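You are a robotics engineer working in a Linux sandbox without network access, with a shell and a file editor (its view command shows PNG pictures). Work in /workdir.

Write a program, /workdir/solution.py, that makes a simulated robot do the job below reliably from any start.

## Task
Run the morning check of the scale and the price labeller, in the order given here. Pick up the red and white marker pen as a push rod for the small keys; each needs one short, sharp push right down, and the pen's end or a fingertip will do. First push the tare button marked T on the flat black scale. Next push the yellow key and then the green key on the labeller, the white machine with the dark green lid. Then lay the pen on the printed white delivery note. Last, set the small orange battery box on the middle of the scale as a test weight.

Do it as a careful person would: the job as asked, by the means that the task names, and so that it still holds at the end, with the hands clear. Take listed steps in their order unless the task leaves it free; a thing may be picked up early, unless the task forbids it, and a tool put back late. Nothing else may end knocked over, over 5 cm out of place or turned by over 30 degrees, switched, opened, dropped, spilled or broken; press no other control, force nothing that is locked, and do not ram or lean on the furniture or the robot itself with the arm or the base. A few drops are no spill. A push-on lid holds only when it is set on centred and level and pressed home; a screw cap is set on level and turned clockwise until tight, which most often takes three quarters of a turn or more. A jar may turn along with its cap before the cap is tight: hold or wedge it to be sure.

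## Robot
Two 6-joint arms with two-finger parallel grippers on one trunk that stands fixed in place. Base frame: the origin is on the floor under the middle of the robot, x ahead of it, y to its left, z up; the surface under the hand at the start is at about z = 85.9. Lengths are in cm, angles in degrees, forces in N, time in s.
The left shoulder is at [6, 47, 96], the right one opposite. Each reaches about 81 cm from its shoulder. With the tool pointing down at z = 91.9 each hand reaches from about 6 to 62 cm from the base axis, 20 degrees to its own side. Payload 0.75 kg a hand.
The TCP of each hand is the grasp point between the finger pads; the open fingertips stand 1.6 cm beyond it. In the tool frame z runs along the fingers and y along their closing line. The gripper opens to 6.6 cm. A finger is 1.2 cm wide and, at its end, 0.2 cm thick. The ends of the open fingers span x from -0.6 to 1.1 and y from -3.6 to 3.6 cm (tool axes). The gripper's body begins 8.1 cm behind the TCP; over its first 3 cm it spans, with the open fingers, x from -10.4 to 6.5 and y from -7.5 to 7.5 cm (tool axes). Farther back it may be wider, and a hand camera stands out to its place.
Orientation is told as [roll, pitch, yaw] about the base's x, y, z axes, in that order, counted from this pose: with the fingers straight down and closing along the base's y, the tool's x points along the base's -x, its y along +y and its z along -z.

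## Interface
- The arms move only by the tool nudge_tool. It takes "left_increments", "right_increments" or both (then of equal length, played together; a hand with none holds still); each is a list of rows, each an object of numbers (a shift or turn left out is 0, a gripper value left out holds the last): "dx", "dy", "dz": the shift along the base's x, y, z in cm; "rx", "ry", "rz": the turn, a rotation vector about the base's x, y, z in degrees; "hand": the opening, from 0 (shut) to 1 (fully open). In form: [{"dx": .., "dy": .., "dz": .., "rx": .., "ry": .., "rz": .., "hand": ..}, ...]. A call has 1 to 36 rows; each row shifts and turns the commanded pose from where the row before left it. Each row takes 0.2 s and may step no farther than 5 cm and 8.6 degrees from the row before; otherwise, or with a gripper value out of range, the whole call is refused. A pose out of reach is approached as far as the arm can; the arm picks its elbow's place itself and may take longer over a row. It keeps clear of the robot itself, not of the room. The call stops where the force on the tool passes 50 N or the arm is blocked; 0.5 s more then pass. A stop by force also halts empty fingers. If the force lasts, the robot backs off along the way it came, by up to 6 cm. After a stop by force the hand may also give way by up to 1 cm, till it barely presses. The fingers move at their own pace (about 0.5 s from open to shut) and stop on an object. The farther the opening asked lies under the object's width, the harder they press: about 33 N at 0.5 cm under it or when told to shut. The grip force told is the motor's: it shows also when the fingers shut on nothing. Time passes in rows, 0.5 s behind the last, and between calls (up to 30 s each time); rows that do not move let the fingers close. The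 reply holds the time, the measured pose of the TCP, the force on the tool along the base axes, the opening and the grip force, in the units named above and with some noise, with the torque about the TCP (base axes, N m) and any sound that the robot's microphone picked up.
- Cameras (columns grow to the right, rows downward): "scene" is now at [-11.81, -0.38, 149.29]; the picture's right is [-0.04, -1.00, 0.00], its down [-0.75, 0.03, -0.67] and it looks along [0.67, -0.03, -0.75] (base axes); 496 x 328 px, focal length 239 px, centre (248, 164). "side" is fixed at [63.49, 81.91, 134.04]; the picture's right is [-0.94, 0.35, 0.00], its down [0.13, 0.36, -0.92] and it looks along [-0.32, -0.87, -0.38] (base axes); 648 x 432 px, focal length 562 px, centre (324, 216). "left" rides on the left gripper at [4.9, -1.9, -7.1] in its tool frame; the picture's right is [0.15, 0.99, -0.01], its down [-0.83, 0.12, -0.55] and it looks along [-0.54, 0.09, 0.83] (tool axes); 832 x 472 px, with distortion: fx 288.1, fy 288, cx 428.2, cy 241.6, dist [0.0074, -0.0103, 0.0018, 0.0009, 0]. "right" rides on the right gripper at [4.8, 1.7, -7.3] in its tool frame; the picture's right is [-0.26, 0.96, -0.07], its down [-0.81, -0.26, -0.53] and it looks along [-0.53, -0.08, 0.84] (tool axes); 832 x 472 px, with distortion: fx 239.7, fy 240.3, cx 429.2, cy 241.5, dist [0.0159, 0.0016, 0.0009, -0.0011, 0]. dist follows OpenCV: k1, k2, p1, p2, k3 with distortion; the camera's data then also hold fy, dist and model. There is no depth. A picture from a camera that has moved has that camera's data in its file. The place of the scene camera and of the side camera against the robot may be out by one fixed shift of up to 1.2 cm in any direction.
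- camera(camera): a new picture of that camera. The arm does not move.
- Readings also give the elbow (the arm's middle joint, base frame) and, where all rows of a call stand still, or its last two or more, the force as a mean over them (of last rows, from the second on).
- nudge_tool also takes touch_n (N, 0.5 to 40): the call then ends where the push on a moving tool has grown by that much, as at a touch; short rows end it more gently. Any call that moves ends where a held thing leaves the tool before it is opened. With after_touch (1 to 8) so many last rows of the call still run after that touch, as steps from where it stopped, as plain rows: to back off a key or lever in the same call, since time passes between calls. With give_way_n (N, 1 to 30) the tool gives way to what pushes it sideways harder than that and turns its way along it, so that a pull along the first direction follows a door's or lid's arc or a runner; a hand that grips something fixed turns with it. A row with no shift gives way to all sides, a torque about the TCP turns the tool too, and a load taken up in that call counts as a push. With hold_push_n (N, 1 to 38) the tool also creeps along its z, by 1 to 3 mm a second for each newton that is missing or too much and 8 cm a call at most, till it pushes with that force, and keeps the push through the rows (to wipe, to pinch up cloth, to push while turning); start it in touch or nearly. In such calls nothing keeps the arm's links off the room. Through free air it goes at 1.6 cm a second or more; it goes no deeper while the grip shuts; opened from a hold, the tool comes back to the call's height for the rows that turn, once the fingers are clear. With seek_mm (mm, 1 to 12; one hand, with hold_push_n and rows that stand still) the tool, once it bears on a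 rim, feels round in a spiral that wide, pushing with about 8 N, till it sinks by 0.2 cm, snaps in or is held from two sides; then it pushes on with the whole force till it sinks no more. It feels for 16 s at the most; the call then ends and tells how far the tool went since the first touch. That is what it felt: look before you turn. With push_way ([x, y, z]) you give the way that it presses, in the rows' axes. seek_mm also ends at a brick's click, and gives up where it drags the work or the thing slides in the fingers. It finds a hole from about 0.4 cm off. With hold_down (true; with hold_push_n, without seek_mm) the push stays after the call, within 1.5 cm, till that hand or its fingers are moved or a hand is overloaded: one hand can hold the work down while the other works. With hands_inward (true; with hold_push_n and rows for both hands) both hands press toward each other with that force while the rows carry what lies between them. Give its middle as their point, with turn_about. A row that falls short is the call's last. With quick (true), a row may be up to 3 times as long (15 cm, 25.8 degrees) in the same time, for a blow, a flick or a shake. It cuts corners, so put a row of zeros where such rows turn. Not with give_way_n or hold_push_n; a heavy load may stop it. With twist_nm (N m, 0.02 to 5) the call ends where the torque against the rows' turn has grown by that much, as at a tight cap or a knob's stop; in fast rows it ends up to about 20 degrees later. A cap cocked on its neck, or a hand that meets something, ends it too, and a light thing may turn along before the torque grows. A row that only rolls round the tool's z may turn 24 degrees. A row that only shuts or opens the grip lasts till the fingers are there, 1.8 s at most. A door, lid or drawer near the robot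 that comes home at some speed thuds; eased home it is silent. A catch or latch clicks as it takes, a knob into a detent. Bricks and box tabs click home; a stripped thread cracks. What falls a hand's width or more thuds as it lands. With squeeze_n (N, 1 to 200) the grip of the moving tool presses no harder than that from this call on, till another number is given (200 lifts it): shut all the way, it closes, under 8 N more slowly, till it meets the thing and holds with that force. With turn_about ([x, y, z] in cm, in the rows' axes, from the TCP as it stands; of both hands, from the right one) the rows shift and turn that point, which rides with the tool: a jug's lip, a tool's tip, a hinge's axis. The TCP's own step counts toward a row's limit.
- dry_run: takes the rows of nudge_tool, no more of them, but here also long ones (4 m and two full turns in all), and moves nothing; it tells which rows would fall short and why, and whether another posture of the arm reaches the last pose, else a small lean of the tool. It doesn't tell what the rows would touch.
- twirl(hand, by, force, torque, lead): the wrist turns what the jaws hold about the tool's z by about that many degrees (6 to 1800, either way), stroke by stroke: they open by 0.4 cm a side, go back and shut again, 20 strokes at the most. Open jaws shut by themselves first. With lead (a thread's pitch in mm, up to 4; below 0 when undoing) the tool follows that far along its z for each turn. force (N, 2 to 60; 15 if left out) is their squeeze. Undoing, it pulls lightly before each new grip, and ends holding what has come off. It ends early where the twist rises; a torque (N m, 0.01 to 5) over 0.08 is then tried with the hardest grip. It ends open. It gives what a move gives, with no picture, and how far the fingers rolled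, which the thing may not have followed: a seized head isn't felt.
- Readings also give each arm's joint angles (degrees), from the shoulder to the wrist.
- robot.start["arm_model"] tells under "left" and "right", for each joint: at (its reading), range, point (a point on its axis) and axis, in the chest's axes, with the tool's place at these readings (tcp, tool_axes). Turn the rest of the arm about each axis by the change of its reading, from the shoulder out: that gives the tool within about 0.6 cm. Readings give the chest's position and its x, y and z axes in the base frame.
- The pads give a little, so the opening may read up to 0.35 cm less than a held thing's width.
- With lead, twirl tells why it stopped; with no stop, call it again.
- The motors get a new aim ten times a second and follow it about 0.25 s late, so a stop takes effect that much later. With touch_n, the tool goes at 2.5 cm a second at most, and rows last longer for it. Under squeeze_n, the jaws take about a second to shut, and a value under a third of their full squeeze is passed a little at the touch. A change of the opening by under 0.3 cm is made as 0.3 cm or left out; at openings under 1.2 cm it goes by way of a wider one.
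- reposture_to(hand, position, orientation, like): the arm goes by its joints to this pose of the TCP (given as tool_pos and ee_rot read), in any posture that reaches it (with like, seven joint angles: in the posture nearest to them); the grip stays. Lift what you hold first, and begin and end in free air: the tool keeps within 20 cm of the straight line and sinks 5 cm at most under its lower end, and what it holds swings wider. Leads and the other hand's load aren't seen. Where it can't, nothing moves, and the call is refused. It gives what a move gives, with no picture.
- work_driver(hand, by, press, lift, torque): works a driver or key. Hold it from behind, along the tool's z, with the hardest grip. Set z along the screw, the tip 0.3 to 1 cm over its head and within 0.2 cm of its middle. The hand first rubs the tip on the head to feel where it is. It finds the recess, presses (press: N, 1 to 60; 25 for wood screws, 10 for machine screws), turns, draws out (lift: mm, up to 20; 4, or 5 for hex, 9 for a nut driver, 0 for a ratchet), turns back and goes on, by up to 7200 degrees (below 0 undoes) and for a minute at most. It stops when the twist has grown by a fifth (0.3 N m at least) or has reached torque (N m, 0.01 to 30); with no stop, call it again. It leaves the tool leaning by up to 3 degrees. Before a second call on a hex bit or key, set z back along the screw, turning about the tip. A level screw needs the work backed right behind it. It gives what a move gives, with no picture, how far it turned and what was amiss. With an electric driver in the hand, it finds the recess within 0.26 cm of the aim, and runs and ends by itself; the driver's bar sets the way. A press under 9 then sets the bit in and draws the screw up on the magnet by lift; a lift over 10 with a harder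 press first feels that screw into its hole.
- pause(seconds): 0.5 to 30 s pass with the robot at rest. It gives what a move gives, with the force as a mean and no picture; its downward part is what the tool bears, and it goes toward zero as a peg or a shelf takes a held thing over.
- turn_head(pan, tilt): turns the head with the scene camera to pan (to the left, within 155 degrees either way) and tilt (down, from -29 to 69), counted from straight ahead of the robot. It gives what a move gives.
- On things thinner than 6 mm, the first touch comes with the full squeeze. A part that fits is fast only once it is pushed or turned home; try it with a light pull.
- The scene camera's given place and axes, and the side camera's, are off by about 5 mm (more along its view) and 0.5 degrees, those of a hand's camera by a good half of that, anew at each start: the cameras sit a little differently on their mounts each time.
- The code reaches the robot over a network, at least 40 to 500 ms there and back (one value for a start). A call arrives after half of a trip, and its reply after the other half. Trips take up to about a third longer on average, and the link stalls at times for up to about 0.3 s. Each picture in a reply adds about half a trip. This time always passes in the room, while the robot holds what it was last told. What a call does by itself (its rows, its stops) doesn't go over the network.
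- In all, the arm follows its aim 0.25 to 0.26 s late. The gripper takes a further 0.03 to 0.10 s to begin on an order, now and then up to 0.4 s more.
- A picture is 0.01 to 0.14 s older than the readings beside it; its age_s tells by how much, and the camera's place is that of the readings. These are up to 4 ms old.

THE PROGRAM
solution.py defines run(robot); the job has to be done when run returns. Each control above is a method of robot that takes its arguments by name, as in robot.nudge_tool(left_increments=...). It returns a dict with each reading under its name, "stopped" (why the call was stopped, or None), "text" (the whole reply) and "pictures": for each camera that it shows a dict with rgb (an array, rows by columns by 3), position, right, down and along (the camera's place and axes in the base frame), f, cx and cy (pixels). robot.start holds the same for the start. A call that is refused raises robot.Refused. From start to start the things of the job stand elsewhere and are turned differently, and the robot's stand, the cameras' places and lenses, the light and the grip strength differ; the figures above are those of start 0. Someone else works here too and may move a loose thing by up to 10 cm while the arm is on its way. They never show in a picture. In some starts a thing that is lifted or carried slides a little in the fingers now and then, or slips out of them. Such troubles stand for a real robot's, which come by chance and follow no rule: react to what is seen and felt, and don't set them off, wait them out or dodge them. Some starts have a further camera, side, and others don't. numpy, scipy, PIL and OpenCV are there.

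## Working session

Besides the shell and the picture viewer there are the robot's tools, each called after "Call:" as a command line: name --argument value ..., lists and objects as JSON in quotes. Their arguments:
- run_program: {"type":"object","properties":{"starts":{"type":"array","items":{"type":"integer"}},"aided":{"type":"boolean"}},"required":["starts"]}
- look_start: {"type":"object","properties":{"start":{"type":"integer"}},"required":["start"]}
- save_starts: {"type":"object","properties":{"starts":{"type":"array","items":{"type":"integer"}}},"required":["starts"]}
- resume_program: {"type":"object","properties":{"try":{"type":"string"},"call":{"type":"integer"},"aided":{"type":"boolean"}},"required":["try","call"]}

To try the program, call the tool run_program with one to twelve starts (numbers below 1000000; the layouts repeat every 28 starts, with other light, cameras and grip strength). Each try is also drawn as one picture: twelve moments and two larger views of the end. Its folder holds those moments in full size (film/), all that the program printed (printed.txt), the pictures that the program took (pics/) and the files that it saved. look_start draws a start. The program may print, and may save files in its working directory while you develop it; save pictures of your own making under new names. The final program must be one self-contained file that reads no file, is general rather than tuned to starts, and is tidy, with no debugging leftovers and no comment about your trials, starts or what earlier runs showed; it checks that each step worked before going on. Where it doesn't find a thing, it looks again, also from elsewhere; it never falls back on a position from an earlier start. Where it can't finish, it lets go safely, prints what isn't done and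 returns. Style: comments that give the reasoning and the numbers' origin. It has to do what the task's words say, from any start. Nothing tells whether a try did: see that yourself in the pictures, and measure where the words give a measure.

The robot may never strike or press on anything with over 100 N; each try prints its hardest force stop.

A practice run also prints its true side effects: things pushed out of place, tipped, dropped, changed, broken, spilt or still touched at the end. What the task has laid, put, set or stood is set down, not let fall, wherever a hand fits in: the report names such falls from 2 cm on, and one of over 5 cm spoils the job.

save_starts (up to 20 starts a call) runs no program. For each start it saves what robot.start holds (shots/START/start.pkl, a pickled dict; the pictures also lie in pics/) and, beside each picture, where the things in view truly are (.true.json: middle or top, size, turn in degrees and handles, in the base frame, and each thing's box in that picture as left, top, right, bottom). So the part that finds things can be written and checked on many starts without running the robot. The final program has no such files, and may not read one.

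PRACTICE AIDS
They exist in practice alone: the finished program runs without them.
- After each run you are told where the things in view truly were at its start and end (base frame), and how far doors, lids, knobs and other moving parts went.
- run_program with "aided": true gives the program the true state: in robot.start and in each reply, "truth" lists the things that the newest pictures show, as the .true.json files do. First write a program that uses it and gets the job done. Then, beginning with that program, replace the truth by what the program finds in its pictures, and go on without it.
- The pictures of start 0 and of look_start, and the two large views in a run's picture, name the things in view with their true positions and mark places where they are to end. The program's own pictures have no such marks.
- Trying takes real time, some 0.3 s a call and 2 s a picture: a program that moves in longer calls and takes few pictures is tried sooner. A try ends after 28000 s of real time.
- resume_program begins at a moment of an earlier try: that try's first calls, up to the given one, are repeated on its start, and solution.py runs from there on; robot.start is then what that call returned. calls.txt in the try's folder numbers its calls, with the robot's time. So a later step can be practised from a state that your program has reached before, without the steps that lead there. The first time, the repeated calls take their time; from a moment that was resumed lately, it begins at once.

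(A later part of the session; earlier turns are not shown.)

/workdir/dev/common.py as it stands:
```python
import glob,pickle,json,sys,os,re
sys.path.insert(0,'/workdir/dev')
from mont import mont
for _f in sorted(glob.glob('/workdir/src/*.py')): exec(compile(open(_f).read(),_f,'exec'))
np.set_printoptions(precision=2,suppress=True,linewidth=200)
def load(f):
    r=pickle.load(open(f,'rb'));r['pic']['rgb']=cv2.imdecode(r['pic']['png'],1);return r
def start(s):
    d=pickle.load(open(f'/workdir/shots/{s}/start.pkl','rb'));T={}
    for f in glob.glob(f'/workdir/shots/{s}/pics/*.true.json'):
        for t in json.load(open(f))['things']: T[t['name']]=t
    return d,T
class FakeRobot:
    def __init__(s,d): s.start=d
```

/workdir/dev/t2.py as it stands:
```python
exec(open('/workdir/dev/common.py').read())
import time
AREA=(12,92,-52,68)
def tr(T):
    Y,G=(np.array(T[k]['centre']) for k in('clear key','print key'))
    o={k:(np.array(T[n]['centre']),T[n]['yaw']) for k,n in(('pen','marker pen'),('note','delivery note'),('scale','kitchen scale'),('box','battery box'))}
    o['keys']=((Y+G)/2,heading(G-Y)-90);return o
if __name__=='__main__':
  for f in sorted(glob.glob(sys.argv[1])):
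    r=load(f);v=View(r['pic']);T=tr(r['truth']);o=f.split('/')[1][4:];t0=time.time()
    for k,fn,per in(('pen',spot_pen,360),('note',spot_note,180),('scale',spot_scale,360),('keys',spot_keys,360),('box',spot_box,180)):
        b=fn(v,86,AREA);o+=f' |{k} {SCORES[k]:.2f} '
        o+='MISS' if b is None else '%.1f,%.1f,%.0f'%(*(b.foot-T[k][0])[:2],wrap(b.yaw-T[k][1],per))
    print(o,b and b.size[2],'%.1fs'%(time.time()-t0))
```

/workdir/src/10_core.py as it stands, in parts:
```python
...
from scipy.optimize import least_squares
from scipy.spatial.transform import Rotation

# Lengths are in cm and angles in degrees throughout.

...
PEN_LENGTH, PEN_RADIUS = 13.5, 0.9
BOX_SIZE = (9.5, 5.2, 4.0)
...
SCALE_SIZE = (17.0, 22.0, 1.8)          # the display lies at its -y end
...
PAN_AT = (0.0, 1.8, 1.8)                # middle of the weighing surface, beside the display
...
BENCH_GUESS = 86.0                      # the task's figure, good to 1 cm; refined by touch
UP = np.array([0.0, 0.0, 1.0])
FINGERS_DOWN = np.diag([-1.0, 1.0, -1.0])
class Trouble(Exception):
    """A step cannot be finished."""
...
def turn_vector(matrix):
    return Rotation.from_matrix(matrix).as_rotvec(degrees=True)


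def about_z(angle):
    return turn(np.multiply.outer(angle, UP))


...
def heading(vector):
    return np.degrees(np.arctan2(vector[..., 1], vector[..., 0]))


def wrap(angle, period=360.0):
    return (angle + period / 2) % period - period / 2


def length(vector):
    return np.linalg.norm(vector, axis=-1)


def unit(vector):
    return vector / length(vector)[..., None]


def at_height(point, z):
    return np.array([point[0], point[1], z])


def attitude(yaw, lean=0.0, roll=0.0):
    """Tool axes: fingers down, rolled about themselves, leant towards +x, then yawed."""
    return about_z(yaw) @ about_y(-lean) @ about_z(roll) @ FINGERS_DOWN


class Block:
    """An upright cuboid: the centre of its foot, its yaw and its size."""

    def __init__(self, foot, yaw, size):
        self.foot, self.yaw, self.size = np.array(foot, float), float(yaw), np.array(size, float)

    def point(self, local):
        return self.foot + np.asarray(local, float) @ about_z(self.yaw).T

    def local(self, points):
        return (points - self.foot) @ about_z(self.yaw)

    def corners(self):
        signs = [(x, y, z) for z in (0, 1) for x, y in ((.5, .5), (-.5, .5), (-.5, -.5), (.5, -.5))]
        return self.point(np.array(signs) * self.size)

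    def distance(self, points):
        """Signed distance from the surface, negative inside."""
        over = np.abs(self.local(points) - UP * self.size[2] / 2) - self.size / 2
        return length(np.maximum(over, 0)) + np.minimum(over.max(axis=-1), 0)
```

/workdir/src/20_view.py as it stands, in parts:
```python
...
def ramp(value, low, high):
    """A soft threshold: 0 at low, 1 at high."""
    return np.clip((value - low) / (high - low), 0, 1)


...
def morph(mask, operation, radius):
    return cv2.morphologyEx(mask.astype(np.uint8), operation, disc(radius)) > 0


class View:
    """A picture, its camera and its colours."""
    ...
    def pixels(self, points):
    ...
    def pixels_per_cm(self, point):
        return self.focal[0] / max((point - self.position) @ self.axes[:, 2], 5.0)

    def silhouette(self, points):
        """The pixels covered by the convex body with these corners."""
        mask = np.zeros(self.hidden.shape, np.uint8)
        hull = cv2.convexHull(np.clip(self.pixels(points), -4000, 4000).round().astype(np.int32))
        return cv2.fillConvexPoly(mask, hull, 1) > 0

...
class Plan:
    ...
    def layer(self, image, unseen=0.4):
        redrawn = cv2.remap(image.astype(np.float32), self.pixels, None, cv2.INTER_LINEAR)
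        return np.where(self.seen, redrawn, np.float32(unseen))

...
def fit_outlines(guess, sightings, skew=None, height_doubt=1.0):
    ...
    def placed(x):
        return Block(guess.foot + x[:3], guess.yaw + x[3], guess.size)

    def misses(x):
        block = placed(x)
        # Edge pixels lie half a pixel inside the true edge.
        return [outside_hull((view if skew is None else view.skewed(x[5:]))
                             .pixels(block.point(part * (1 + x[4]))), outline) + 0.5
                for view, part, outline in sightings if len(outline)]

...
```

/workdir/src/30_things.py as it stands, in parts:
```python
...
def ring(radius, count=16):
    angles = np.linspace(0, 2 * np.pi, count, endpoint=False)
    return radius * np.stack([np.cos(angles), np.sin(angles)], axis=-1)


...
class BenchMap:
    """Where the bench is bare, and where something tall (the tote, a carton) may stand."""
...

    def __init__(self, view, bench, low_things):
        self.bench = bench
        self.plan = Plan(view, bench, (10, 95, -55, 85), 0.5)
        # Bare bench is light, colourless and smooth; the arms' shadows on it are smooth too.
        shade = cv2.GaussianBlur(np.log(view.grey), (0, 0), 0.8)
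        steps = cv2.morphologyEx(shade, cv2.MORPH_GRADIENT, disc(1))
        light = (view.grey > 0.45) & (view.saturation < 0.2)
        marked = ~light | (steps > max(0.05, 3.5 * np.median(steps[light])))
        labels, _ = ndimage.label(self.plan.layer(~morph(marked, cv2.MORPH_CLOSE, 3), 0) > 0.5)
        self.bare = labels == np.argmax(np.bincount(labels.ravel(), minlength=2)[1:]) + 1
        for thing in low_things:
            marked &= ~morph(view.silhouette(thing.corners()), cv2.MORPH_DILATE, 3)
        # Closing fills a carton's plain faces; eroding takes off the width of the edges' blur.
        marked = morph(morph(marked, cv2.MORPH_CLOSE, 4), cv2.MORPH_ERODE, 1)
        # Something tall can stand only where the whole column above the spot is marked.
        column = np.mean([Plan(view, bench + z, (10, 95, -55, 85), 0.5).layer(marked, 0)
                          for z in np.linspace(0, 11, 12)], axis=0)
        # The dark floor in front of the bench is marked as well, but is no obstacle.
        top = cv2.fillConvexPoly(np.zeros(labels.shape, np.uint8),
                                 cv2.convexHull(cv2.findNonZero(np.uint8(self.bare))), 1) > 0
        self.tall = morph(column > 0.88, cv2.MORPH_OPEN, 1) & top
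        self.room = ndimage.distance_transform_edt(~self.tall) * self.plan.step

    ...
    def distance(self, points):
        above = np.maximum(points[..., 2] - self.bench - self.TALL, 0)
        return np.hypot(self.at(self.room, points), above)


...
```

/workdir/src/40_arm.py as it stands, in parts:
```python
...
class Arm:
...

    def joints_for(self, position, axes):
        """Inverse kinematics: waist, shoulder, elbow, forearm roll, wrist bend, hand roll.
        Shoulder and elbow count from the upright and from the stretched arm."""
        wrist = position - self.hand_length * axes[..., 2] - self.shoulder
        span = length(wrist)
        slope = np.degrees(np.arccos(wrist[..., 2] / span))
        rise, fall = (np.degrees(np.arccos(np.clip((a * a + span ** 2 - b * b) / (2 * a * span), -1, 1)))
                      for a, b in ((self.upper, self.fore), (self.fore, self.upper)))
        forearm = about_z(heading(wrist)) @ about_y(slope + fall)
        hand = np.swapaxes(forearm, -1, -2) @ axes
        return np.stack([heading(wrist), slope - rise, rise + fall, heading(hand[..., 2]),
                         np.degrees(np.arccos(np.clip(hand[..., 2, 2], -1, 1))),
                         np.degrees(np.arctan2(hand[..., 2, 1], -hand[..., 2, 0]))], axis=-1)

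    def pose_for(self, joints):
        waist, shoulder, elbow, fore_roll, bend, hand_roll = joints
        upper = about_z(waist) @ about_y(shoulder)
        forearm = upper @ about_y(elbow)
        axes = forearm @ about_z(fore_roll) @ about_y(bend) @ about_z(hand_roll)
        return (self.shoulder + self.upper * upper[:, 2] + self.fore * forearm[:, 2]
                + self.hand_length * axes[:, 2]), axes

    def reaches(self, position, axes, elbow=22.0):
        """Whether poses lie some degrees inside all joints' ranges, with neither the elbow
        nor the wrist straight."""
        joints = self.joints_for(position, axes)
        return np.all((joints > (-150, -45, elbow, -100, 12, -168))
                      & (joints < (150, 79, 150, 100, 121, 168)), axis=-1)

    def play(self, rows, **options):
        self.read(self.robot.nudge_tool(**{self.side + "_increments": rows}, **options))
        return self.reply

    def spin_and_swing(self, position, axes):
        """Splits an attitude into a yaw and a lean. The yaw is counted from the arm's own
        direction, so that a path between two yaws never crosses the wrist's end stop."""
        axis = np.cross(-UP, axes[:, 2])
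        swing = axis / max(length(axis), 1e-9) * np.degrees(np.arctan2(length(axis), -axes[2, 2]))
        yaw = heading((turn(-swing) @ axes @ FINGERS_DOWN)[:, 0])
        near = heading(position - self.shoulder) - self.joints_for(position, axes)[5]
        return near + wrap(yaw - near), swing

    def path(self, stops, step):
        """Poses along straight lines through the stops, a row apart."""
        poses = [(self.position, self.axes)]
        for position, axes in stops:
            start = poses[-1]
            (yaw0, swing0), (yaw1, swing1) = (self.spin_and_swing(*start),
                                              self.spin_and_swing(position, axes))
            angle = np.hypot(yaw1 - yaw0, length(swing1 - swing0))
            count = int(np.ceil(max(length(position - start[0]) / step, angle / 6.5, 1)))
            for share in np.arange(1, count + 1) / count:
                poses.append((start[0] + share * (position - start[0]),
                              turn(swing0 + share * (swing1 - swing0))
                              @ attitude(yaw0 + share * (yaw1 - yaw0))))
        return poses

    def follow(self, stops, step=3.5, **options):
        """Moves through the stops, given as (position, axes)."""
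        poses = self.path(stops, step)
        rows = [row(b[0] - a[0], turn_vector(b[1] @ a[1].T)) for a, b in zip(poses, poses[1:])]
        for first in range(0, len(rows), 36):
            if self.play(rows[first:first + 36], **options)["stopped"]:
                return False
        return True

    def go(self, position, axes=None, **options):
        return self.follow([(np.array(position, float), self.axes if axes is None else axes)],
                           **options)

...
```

View /workdir/dev/m1.png

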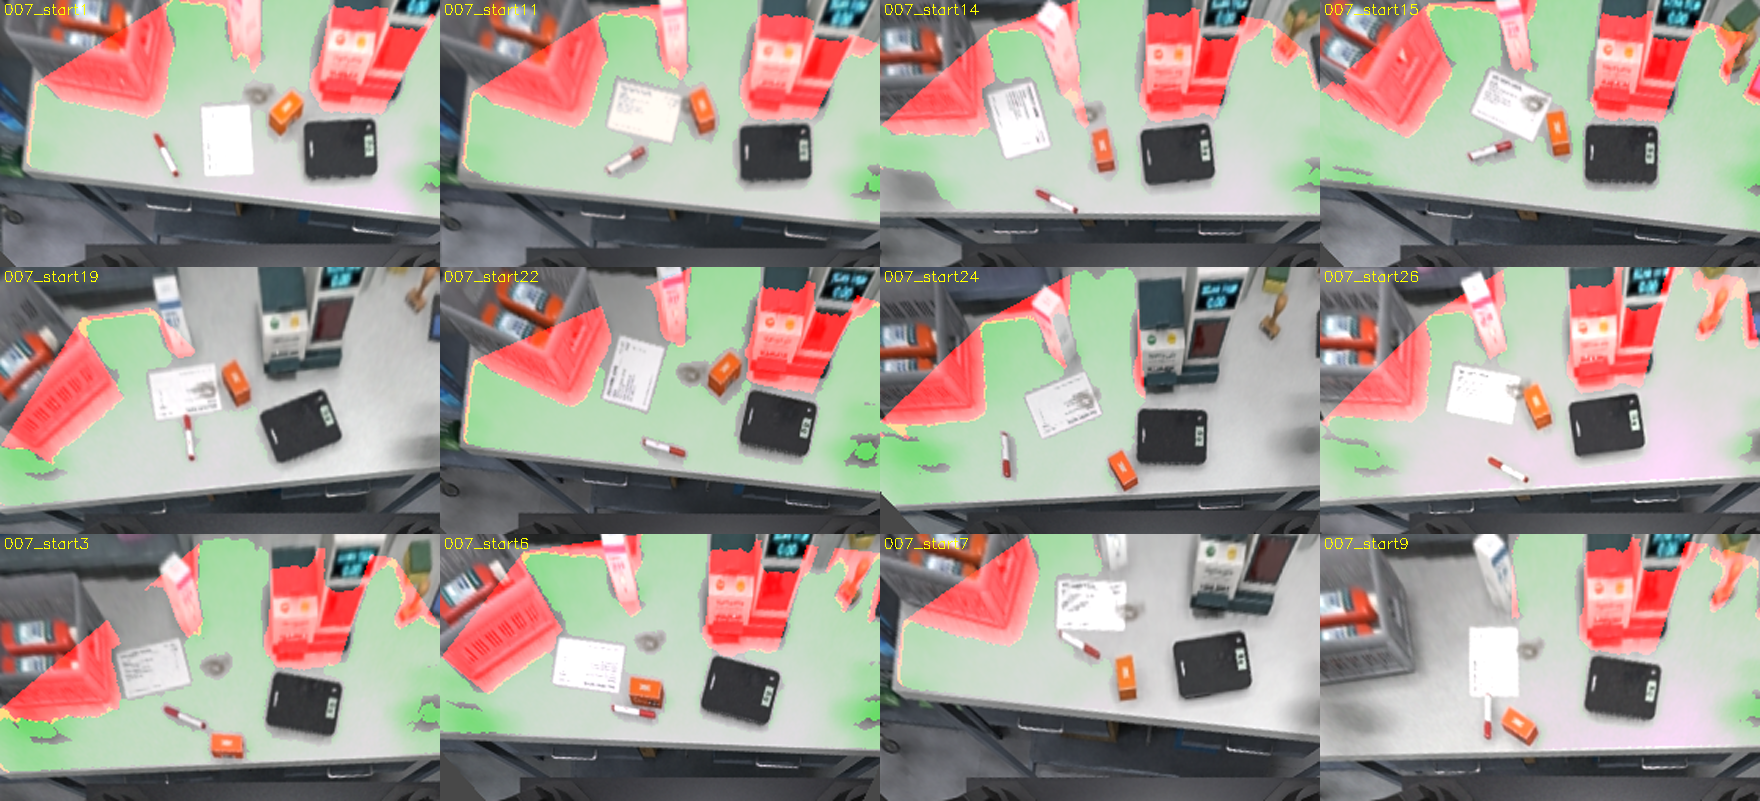

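```bash
cd /workdir; python3 - <<'E'
s=open('src/30_things.py').read()
a=s.index("        labels, _ = ndimage.label(self.plan.layer(~morph");b=s.index("        for thing in low_things")
s=s[:a]+'''        self.bare = self.plan.layer(~morph(marked, cv2.MORPH_CLOSE, 3), 0) > 0.5
'''+s[b:]
a=s.index("        top = cv2.fillConvexPoly(np.zeros(labels");b=s.index("        self.room =")
s=s[:a]+'''        x, y = self.plan.points[..., 0], self.plan.points[..., 1]
        first = np.argmax(morph(self.bare, cv2.MORPH_OPEN, 2), axis=0)
        middle = np.abs(y[0] - 10) < 40
        slope, offset = siegelslopes(x[first, 0][middle], y[0][middle])
        self.inland = x - offset - slope * y        # distance behind the bench's front edge
        self.tall = morph(column > 0.88, cv2.MORPH_OPEN, 1) & (self.inland > 3)
'''+s[b:]
s=s.replace("low_things","known_things")
open('src/30_things.py','w').write(s)

s=open('src/10_core.py').read()
s=s.replace("import Rotation\n","import Rotation\nfrom scipy.stats import siegelslopes\n")
s=s.replace('''its yaw and its size."""

    def __init__(self, foot, yaw, size):
        self.foot, self.yaw, self.size = np.array(foot, float), float(yaw), np.array(size, float)
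''','''its yaw, its nominal size and the
    factor by which it looks larger than that."""

    def __init__(self, foot, yaw, size, zoom=1.0):
        self.foot, self.size = np.array(foot, float), np.array(size, float)
        self.yaw, self.zoom = float(yaw), zoom
''')
s=s.replace("self.foot + np.asarray(local, float) @","self.foot + self.zoom * np.asarray(local, float) @")
s=s.replace("(points - self.foot) @ about_z(self.yaw)","(points - self.foot) @ about_z(self.yaw) / self.zoom")
open('src/10_core.py','w').write(s)

s=open('src/20_view.py').read()
s=s.replace("guess.yaw + x[3], guess.size)","guess.yaw + x[3], guess.size, 1 + x[4])").replace("block.point(part * (1 + x[4]))","block.point(part)")
open('src/20_view.py','w').write(s)

s=open('src/40_arm.py').read()
ik=s[s.index("    def joints_for"):s.index("    def play(")]
path=s[s.index("    def spin_and_swing"):s.index("    def follow(")]
path=path.replace('''    def path(self, stops, step):''','''    def path(self, stops, step=3.5):''')
open('src/40_arm.py','w').write('''

# ---------------------------------------------------------------- the arms

FULL_OPENING = 6.6
# A finger's cross sections in the tool frame, read off pictures of the hand:
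# z, least x, greatest x, thickness. The first is the fingertip.
FINGER = ((1.6, -0.1, 0.83, 0.15), (0.0, -0.75, 1.4, 0.95), (-1.6, -1.4, 2.0, 1.8),
          (-3.5, -2.2, 3.0, 2.9), (-5.5, -2.4, 2.2, 3.0))
TIP_Z, TIP_NEAR_X, TIP_FAR_X = FINGER[0][:3]
# Points on the rest of the hand: rail, bracket, camera and wrist.
HAND_BODY = np.array(
    [(x, y, z) for x in (-3, 2.5) for y in np.linspace(-7.5, 7.5, 7) for z in (-8.1, -11)]
    + [(x, y, z) for x, z in ((-6, -10), (-9.5, -8.1), (-10.4, -11)) for y in (-2.2, 2.2)]
    + [(x, y, z) for x, z in ((5, -6.3), (6.7, -7.8)) for y in (-2.5, 0, 2.5)]
    + [(x, y, z) for x, y in ring(4.0, 6) for z in (-15, -21)])


def finger_points(width, side):
    return np.array([(x, side * (width / 2 + y), z) for z, low, high, thickness in FINGER
                     for x in (low, high) for y in (0, thickness)])


def fingertip(axes):
    """From the TCP to the point of the fingers' ends that meets a level surface first."""
    tipped = np.clip(axes[..., 2, 0] / 0.3, -1, 1)
    x = (TIP_NEAR_X + TIP_FAR_X) / 2 - tipped * (TIP_FAR_X - TIP_NEAR_X) / 2
    return x[..., None] * axes[..., 0] + TIP_Z * axes[..., 2]


class Arm:
    """One arm: its readings, its reach, its moves and its camera."""

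    def __init__(self, robot, side):
        self.robot, self.side = robot, side
        model = robot.start["arm_model"][side]
        shoulder, elbow, wrist = np.array(model["point"], float)[[1, 3, 5]]
        self.shoulder = shoulder + robot.start["chest position"]
        self.upper, self.fore = length(elbow - shoulder), length(wrist - elbow)
        self.hand_length = length(np.array(model["tcp"]) - wrist)
        self.lag = np.zeros(6)      # by how much each joint trails its command
        self.load = None
        self.read(robot.start)

        view = View(robot.start["pictures"][side])
        self.mount = (view.position - self.position) @ self.axes
        self.mount_axes = self.axes.T @ view.axes
        self.mount_error, self.tip_sightings = np.zeros(3), []
        self.skew = np.zeros(3)
        self.calibrate(view, self.position, self.axes)

    def read(self, reply):
        self.reply = reply
        self.position = np.array(reply[self.side + "_tool_pos"], float)
        euler = Rotation.from_euler("xyz", reply[self.side + "_ee_rot"], degrees=True)
        self.axes = euler.as_matrix() @ FINGERS_DOWN
        self.width = reply[self.side + "_grip_width"]

    # ---- reach

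'''+ik+'''    def within_reach(self, position, axes):
        """The position, drawn level towards the shoulder if the arm would be stretched."""
        wrist = position - self.hand_length * axes[:, 2] - self.shoulder
        radius = np.sqrt(max((self.upper + self.fore - 1.0) ** 2 - wrist[2] ** 2, 100))
        return position - max(length(wrist[:2]) - radius, 0) * unit(at_height(wrist, 0))

    # ---- moves

'''+path+'''    def play(self, rows, **options):
        """Runs the rows; tells whether they ran to their end."""
        for first in range(0, len(rows), 36):
            self.read(self.robot.nudge_tool(**{self.side + "_increments": rows[first:first + 36]},
                                            **options))
            if self.reply["stopped"]:
                self.lag = np.zeros(6)
                return False
        return True

    def follow(self, stops, step=3.5):
        """Moves through the stops, given as (position, axes).

        Friction makes each joint trail its command by a set angle, which adds up to nearly
        2 cm either way at full reach. So the command leads each joint in the direction it
        is to go. The leads were measured by stepping the joints to and fro, and are taken
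        a little small so that a correction never overshoots."""
        poses = self.path(stops, step)
        joints = [self.joints_for(*pose) for pose in poses]
        aim, rows = self.pose_for(joints[0] + self.lag), []
        for (position, _), before, after in zip(poses[1:], joints, joints[1:]):
            # The shoulder's friction grows with the load, and so with the reach.
            lead = np.array([0.1, 0.35 + 0.009 * length(position - self.shoulder), 0.35, 0.1, 0.2, 0.1])
            self.lag = np.clip(self.lag + 8 * (after - before), -lead, lead)
            last, aim = aim, self.pose_for(after + self.lag)
            change = np.r_[aim[0] - last[0], turn_vector(aim[1] @ last[1].T)]
            count = int(max(length(change[:3]) / 4.9, length(change[3:]) / 8.4)) + 1
            rows += [dict(zip(("dx", "dy", "dz", "rx", "ry", "rz"), (change / count).tolist()))] * count
        ok = self.play(rows + [{}])
        trace("    miss", self.position - poses[-1][0], "joints", (joints[-1] - self.joints_for(self.position, self.axes)) * np.sign(self.lag))
        return ok

    def go(self, position, axes=None, step=3.5):
        return self.follow([(position, self.axes if axes is None else axes)], step)

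    def settle_at(self, position, axes, tolerance):
        """Goes there and corrects until it is that near, seen from above."""
        for _ in range(4):
            if not self.go(position, axes, step=1.5):
                return False
            if length((self.position - position)[:2]) < tolerance:
                break
        return True

    def grip(self, width):
        self.play([{"hand": float(np.clip(width / FULL_OPENING, 0, 1))}, {}])

    # ---- the hand's camera

    def look(self):
        view = View(self.robot.camera(camera=self.side)["pictures"][self.side])
        axes = view.axes @ self.mount_axes.T
        view.pivot = view.position - axes @ self.mount
        if self.load is None:
            self.calibrate(view, view.pivot, axes)
        view.position = view.position + axes @ self.mount_error
        for side in (-1, 1):
            finger = view.pivot + finger_points(self.width, side) @ axes.T
            view.hidden |= morph(view.silhouette(finger), cv2.MORPH_DILATE, 10) & (view.value < 0.6)
        return view

    def calibrate(self, view, position, axes):
        """The camera sits some 0.2 cm off its given place. The fingertips' corners, whose
        place is known, show by how much whenever they stand against something light."""
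        def pixel(x, y, z):
            return view.pixels(position + axes @ (x, y, z))

        grid = np.moveaxis(np.indices(view.value.shape)[::-1], 0, -1)
        for side in (-1, 1) if self.width > 2 else (0,):
            y = side * self.width / 2
            expected = pixel(TIP_FAR_X, y, TIP_Z)
            outward = unit(unit(expected - pixel(TIP_FAR_X + 0.2, y + 0.5 * side, TIP_Z - 1))
                           + unit(expected - pixel(TIP_NEAR_X, y, TIP_Z)))
            radius = 0.9 * view.pixels_per_cm(position + TIP_Z * axes[:, 2])
            window = length(grid - expected) < radius
            black, light = np.percentile(view.value[window], (3, 65))
            dark = window & (view.value < (black + light) / 2)
            if light - black < 0.35:
                continue
            corner = grid[dark][np.argmax(grid[dark] @ outward)]
            wedge = dark[length(grid - corner) < 0.3 * radius].mean()
            if length(corner - expected) < 0.7 * radius and 0.1 < wedge < 0.45:
                self.tip_sightings.append(((TIP_FAR_X, y, TIP_Z) - self.mount, view.rays(corner) @ axes))
        if self.tip_sightings:
            tips, rays = np.swapaxes(self.tip_sightings, 0, 1)
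            self.mount_error = least_squares(
                lambda error: np.r_[np.cross(tips - error, rays).ravel() / 0.05, error / 0.25],
                np.zeros(3), loss="soft_l1").x
''')
E
cat > src/50_plan.py <<'E'


# ---------------------------------------------------------------- planning

def labeller_blocks(keys):
    """The labeller's tower, printer and base, measured from its keys."""
    return [Block(keys.point(foot), keys.yaw, size) for foot, size in (
        ((6.5, -11.5, 0), (13.4, 11.0, 21.5)), ((6.4, 0, 0), (17.2, 10.6, 10.0)),
        ((8.3, 0, 0), (13.4, 10.6, 11.7)), ((5.0, -6.1, 0), (21.5, 24.0, 3.5)))]


def above(position, axes, height):
    """A place on the way down to a pose. For a leaning hand the way leans half as much,
    which keeps the far side of the bench in reach."""
    forward = axes[..., 2] / -axes[..., 2:, 2] + UP
    return position + height * (UP - 0.5 * forward)


class Grasp:
    """A way to hold a thing across its width. The fingers close level, and the hand may
    lean along the thing's length to reach farther."""

    def __init__(self, name, size, lean, shift, opening):
        self.name, self.size, self.lean, self.opening = name, size, lean, opening
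        # The fingertips go right down to the bench for the pen, to get under its widest
        # part, and end 2.8 cm under the box's top.
        self.tip_height = max(size[2] - 2.8, 0.1)
        axes = attitude(0.0, lean)
        pads = (size[2] - self.tip_height) / 2 * np.tan(np.radians(lean))
        self.offset = np.array([shift + pads, 0, self.tip_height]) - fingertip(axes)
        self.rise = size[2] - self.tip_height + 2.0     # lifts the fingertips 2 cm clear
        body = np.array([(x, y, z) for x in np.linspace(-0.5, 0.5, 5) for y in (-0.5, 0.5)
                         for z in (0, 1)]) * size
        self.body = (body - self.offset) @ axes         # the thing in the tool frame
        self.cost = (lean / 45) ** 2 + (shift / 2.5) ** 2

    def pose(self, foot, yaw):
        """The hand's pose when the thing stands at this foot with this yaw."""
        return foot + about_z(yaw) @ self.offset, attitude(yaw, self.lean)


class Bench:
    """What is known of the bench and the things on it, and the poses that fit in there."""

    def __init__(self):
        self.z, self.things, self.map = BENCH_GUESS, {}, None

    def blocks(self, ignore=()):
        return [block for name, thing in self.things.items() if name not in ignore
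                for block in (labeller_blocks(thing) if name == "keys" else [thing])]

    def crowding(self, positions, axes, width, ignore=(), load=None, fingers=True):
        """How short of room the hand is in each pose: 0 with the wanted gap all round, 1 at
        a touch. The fingers are placed by sight and need less of a gap than the rest."""
        groups = [(HAND_BODY, 3.0)]
        if fingers:
            groups += [(finger_points(width, side), 1.2) for side in (-1, 1)]
        if load is not None:
            groups.append((load.body, 2.0))
        shape = np.vstack([points for points, _ in groups])
        wanted = np.concatenate([np.full(len(points), gap) for points, gap in groups])
        points = positions[..., None, :] + shape @ np.swapaxes(axes, -1, -2)
        # The map is drawn some 1 cm too wide, by contact shadows and blur.
        room = np.minimum(self.map.distance(points) + 0.1, 99)
        for block in self.blocks((*ignore, "note")):
            room = np.minimum(room, block.distance(points))
        body = len(HAND_BODY)
        room[..., :body] = np.minimum(room[..., :body], 1.5 * (points[..., :body, 2] - self.z))
        return np.maximum(1 - room / wanted, 0).max(axis=-1)

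    def pose_costs(self, arm, grasp, feet, yaws, width):
        """What it costs to hold the thing at each of these places; infinite if impossible."""
        positions, axes = grasp.pose(feet, yaws)
        raised = above(positions, axes, grasp.rise)
        costs = np.full(len(yaws), np.inf)
        able = arm.reaches(positions, axes, 26) & arm.reaches(raised, axes)
        if able.any():
            crowding = np.maximum(*(self.crowding(p[able], axes[able], width, [grasp.name])
                                    for p in (positions, raised)))
            joints = arm.joints_for(positions[able], axes[able])
            costs[able] = (np.where(crowding > 1.0, np.inf, 8 * crowding ** 2)
                           + 0.4 * ramp(joints[:, 2], 45, 25) + 0.2 * (joints[:, 5] / 170) ** 2)
        return costs

    def best_place(self, arm, grasp, places):
        """The cheapest of the places (feet, yaws, costs); returns (cost, foot, yaw)."""
        feet, yaws, costs = places
        best = (np.inf, None, None)
        order = np.argsort(costs)
        for some in np.array_split(order, len(order) // 300 + 1):
            if len(some) and costs[some[0]] < best[0]:
                total = costs[some] + self.pose_costs(arm, grasp, feet[some], yaws[some], grasp.opening)
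                if total.min() < best[0]:
                    best = (total.min(), feet[some[total.argmin()]], yaws[some[total.argmin()]])
        return best

    def best_grasp(self, arm, name, places):
        """The grasp that serves best for both picking up and setting down at one of the
        places; returns (cost, grasp, the thing's yaw as the hand takes it)."""
        thing = self.things[name]
        yaws = thing.yaw + np.array([0.0, 180.0])
        # Keeping the present yaw, if it is as good, saves half a turn after each new look.
        turning = 0.3 * np.abs(wrap(yaws - heading(arm.axes[:, 1]) + 90)) / 180
        options = []
        for opening, narrowness in ((4.6, 0), (3.2, 0.4)) if name == "pen" else ((FULL_OPENING, 0),):
            for lean in range(-35, 60, 5):
                for shift in np.array([0, -0.12, 0.12, -0.24, 0.24]) * thing.size[0]:
                    grasp = Grasp(name, thing.size, lean, shift, opening)
                    costs = self.pose_costs(arm, grasp, thing.foot, yaws, opening)
                    options += zip(costs + grasp.cost + narrowness + turning, [grasp] * 2, yaws)
        best = (np.inf, None, None)
        for cost, grasp, yaw in sorted(options, key=lambda option: option[0]):
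            if cost >= best[0]:
                break
            cost += self.best_place(arm, grasp, places)[0]
            if cost < best[0]:
                best = (cost, grasp, yaw)
        return best

    def places_on_note(self):
        """Places for the pen: near the note's middle, with both ends well inside its edges."""
        note = self.things["note"]
        spots = np.array([(x, y, 0) for x in np.arange(-4.5, 5, 1.5) for y in np.arange(-4.5, 5, 1.5)])
        feet, yaws = with_yaws(note.point(spots))
        half = about_z(yaws) @ (PEN_LENGTH / 2, 0, 0)
        margin = np.min([note.size[:2] / 2 - np.abs(note.local(feet + end)[:, :2])
                         for end in (half, -half)], axis=(0, 2))
        return feet, yaws, (length(feet - note.foot) / 3.5) ** 2 + 0.3 * np.maximum(3 - margin, 0) ** 2

    def places_on_scale(self):
        feet, yaws = with_yaws(self.things["scale"].point([PAN_AT]))
        return feet, yaws, np.zeros(len(yaws))

    def places_between(self, arms):
        """Free places on the bench where one arm can leave the box for the other."""
        spots = self.map.plan.points[::4, ::4].reshape(-1, 3) * (1, 1, 0) + self.z * UP
        reach = np.max([length((spots - arm.shoulder)[:, :2]) for arm in arms], axis=0)
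        room = np.min([block.distance(spots + UP) for block in self.blocks(["box"])]
                      + [self.map.distance(spots), self.map.at(self.map.inland, spots)], axis=0)
        # An upright hand reaches 56 cm; the box's corners lie 5.4 cm from its middle.
        costs = (np.maximum(reach - 55, 0) / 5) ** 2 + (np.maximum(10 - room, 0) / 3) ** 2
        chosen = [k for k in np.argsort(costs) if room[k] > 6.5][:12]
        feet, yaws = with_yaws(spots[chosen])
        return feet, yaws, np.repeat(costs[chosen], len(YAWS))

    def pushing_axes(self, arm, points, options):
        """Of the options (yaw, lean, roll, cost), the attitude for pushing these points."""
        yaw, lean, roll, cost = np.array(options, float).T
        axes = attitude(yaw, lean, roll)
        for point in points:
            position = point - fingertip(axes)
            able = arm.reaches(position + 3 * UP, axes, 24) & arm.reaches(position - 2 * UP, axes)
            cost = np.where(able, cost, np.inf) + 8 * self.crowding(position, axes, 0, fingers=False) ** 2
            cost += ramp(arm.joints_for(position, axes)[:, 2], 45, 25)
        if np.isinf(cost.min()):
            raise Trouble("the key is out of reach")
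        trace("push axes", np.array(options[cost.argmin()]), cost.min())
        return axes[cost.argmin()]

    def route(self, arm, position, axes):
        """Stops that lead up, across and down to a pose, no higher than the way needs, so
        that a thing that slips has not far to fall."""
        ignore = [arm.load.name] if arm.load else []
        best = (np.inf, None)
        for z in max(arm.position[2], position[2]) + np.arange(0, 22, 2):
            stops = [(arm.within_reach(at_height(p, z), a), a)
                     for p, a in ((arm.position, arm.axes), (position, axes))]
            across = arm.path(stops, 2.0)[len(arm.path(stops[:1], 2.0)):]
            # In a long move the hand may run 1.5 cm under its line.
            crowding = self.crowding(np.array([p for p, _ in across]) - 1.5 * UP,
                                     np.array([a for _, a in across]), arm.width, ignore, arm.load).max()
            if crowding < best[0] - 0.05:
                best = (crowding, stops)
        return best[1] + [(position, axes)]


YAWS = np.arange(0.0, 360.0, 10.0)


def with_yaws(feet):
    """Every foot with every yaw."""
    return np.repeat(feet, len(YAWS), axis=0), np.tile(YAWS, len(feet))
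E
cat >> src/30_things.py <<'E'


def trace(*a):
    print(*a)
E
cat > dev/t4.py <<'E'
exec(open('/workdir/dev/t2.py').read().split("if __name__")[0])
import time
def trace(*a): pass
class NoMap:
    def __init__(s,M,T):
        s.__dict__.update(M.__dict__);P=s.plan.points
        s.room=np.full(P.shape[:2],99.)
        Y,G=(np.array(T[k]['centre']) for k in('clear key','print key'));B=Block((Y+G)/2,heading(G-Y)-90,[1,1,1])
        s.room=np.maximum(length((P-B.point([9,32,0]))[...,:2])-5,0);s.inland=B.local(P)[...,0]+39
    at=BenchMap.at;distance=BenchMap.distance;TALL=12.5
M0=BenchMap(View(load('runs/007_start1/v001.pkl')['pic']),86,[])
def world(s):
    d,T=start(s);t=tr(T);B=Bench();B.z=z=T['delivery note']['centre'][2]
    for k,sz in(('pen',(13.5,1.8,1.8)),('note',(21,14.8,0)),('scale',SCALE_SIZE),('box',BOX_SIZE),('keys',(4.4,10.6,10.35))): B.things[k]=Block(at_height(t[k][0],z),t[k][1],sz)
    f=f'runs/007_start{s}/v001.pkl'
    if os.path.exists(f):
        v=View(load(f)['pic']);B.things={k:fn(v,z,AREA) for k,fn in(('pen',spot_pen),('note',spot_note),('scale',spot_scale),('keys',spot_keys),('box',spot_box))}
        B.map=BenchMap(v,z,B.blocks())
    else: B.map=NoMap(M0,T)
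    return B,Arm(FakeRobot(d),'left'),Arm(FakeRobot(d),'right')
if __name__=='__main__':
  for s in range(28):
    B,L,R=world(s);t0=time.time();o=f'{s}'
    def sh(A,n,pl):
        c,g,y=B.best_grasp(A,n,pl)
        return f'{c:.1f}' +(f'/l{g.lean}' if g else ''),g
    pl=B.places_on_note();x,g=sh(L,'pen',pl);o+=' pen '+x
    if g:
        c,f,y=B.best_place(L,g,pl);o+=f' o{g.opening} at{B.things["note"].local(f)[:2].round(1)}@{wrap(y-B.things["note"].yaw,180):.0f}'
    o+=' | box L '+sh(L,'box',B.places_on_scale())[0]+' R '+sh(R,'box',B.places_on_scale())[0]+' relay L '+sh(L,'box',B.places_between([L,R]))[0]
    print(o,f'{time.time()-t0:.1f}s',L.mount_error,len(L.tip_sightings))
E
python3 dev/t4.py
```

```text
0 pen 0.8/l35 o4.6 at[0. 0.]@-37 | box L inf R 0.1/l0 relay L inf 0.4s [-0.56  0.   -0.1 ] 1
1 pen 0.1/l5 o4.6 at[0. 0.]@-33 | box L inf R inf relay L 2.1/l50 0.3s [ 0.07 -0.14  0.1 ] 2
2 pen 0.1/l0 o4.6 at[0. 0.]@-37 | box L 1.7/l45 R 0.7/l35 relay L 0.5/l-10 0.7s [-0.   -0.04 -0.19] 2
3 pen 0.2/l0 o4.6 at[0. 0.]@38 | box L 0.8/l35 R 0.5/l25 relay L 2.0/l0 3.1s [-0.17  0.34  0.  ] 1
4 pen 0.1/l10 o4.6 at[0. 0.]@39 | box L 2.5/l50 R 1.6/l45 relay L 1.2/l40 0.3s [-0.15 -0.11 -0.08] 1
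5 pen 0.1/l0 o4.6 at[0. 0.]@-13 | box L 1.6/l45 R inf relay L 0.6/l30 0.3s [-0.03  0.15  0.03] 1
6 pen 2.2/l-20 o4.6 at[0. 0.]@29 | box L 2.7/l30 R inf relay L 5.3/l0 2.5s [-0.01 -0.26  0.1 ] 2
7 pen 8.3/l45 o4.6 at[4.5 1.5]@63 | box L inf R 1.6/l45 relay L 0.8/l10 0.4s [-0.11  0.08 -0.09] 1
8 pen 0.2/l5 o4.6 at[0. 0.]@22 | box L inf R 1.8/l45 relay L 0.1/l0 0.4s [0. 0. 0.] 0
9 pen 0.0/l0 o4.6 at[0. 0.]@-20 | box L 1.3/l35 R 6.8/l45 relay L 0.5/l0 1.1s [0.23 0.11 0.07] 2
10 pen 0.1/l0 o4.6 at[0. 0.]@42 | box L 2.6/l50 R 1.0/l40 relay L 0.7/l5 1.1s [-0.57  0.01  0.31] 2
11 pen 0.3/l20 o4.6 at[0. 0.]@42 | box L inf R 1.4/l40 relay L inf 0.3s [ 0.66 -0.19 -0.23] 2
12 pen 0.3/l-10 o4.6 at[0. 0.]@-38 | box L 0.6/l30 R inf relay L 1.8/l0 3.1s [-0.37 -0.26  0.03] 1
13 pen 0.8/l30 o4.6 at[0. 0.]@44 | box L inf R inf relay L 1.9/l30 0.8s [0. 0. 0.] 0
14 pen 0.2/l0 o4.6 at[0. 0.]@-5 | box L 0.8/l35 R inf relay L 1.1/l15 1.4s [-0.06 -0.11  0.19] 2
15 pen 0.5/l20 o4.6 at[0. 0.]@44 | box L 0.9/l35 R 3.2/l55 relay L 3.2/l20 1.5s [-0.11  0.03  0.1 ] 2
16 pen 0.2/l0 o4.6 at[0. 0.]@-35 | box L 0.6/l30 R 0.8/l30 relay L 2.6/l0 3.1s [0. 0. 0.] 0
17 pen 0.4/l25 o4.6 at[0. 0.]@-31 | box L inf R 0.8/l-25 relay L 0.6/l10 0.6s [-0.1   0.42  0.22] 2
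18 pen 0.1/l-5 o4.6 at[0. 0.]@-32 | box L 0.7/l35 R inf relay L 2.3/l0 2.2s [ 0.02 -0.08  0.19] 2
19 pen 0.0/l0 o4.6 at[0. 0.]@41 | box L 1.2/l40 R inf relay L 3.0/l40 0.5s [0.25 0.42 0.17] 1
20 pen 0.1/l0 o4.6 at[0. 0.]@39 | box L 0.7/l35 R inf relay L 1.4/l0 2.6s [ 0.23  0.43 -0.01] 1
21 pen 0.2/l0 o4.6 at[0. 0.]@-35 | box L 0.6/l30 R inf relay L 1.2/l0 2.2s [ 0.17 -0.15  0.06] 1
22 pen 0.4/l15 o4.6 at[0. 0.]@-5 | box L inf R inf relay L 3.3/l50 0.3s [ 0.2  -0.13  0.14] 2
23 pen 0.1/l0 o4.6 at[0. 0.]@34 | box L 0.5/l30 R inf relay L 2.6/l0 3.4s [-0.32 -0.2  -0.01] 2
24 pen 0.0/l0 o4.6 at[0. 0.]@39 | box L 0.7/l25 R 0.5/l20 relay L 3.7/l-5 2.8s [-0.14  0.03  0.1 ] 2
25 pen 0.1/l0 o4.6 at[0. 0.]@35 | box L 1.5/l40 R 0.3/l15 relay L 1.0/l0 1.4s [-0.19  0.17 -0.17] 1
26 pen 0.2/l0 o4.6 at[0. 0.]@42 | box L 0.5/l25 R inf relay L 1.5/l-20 2.4s [ 0.38 -0.2  -0.34] 2
27 pen 0.2/l10 o4.6 at[0. 0.]@41 | box L 1.3/l40 R 0.5/l25 relay L 0.2/l0 0.5s [0. 0. 0.] 0
```

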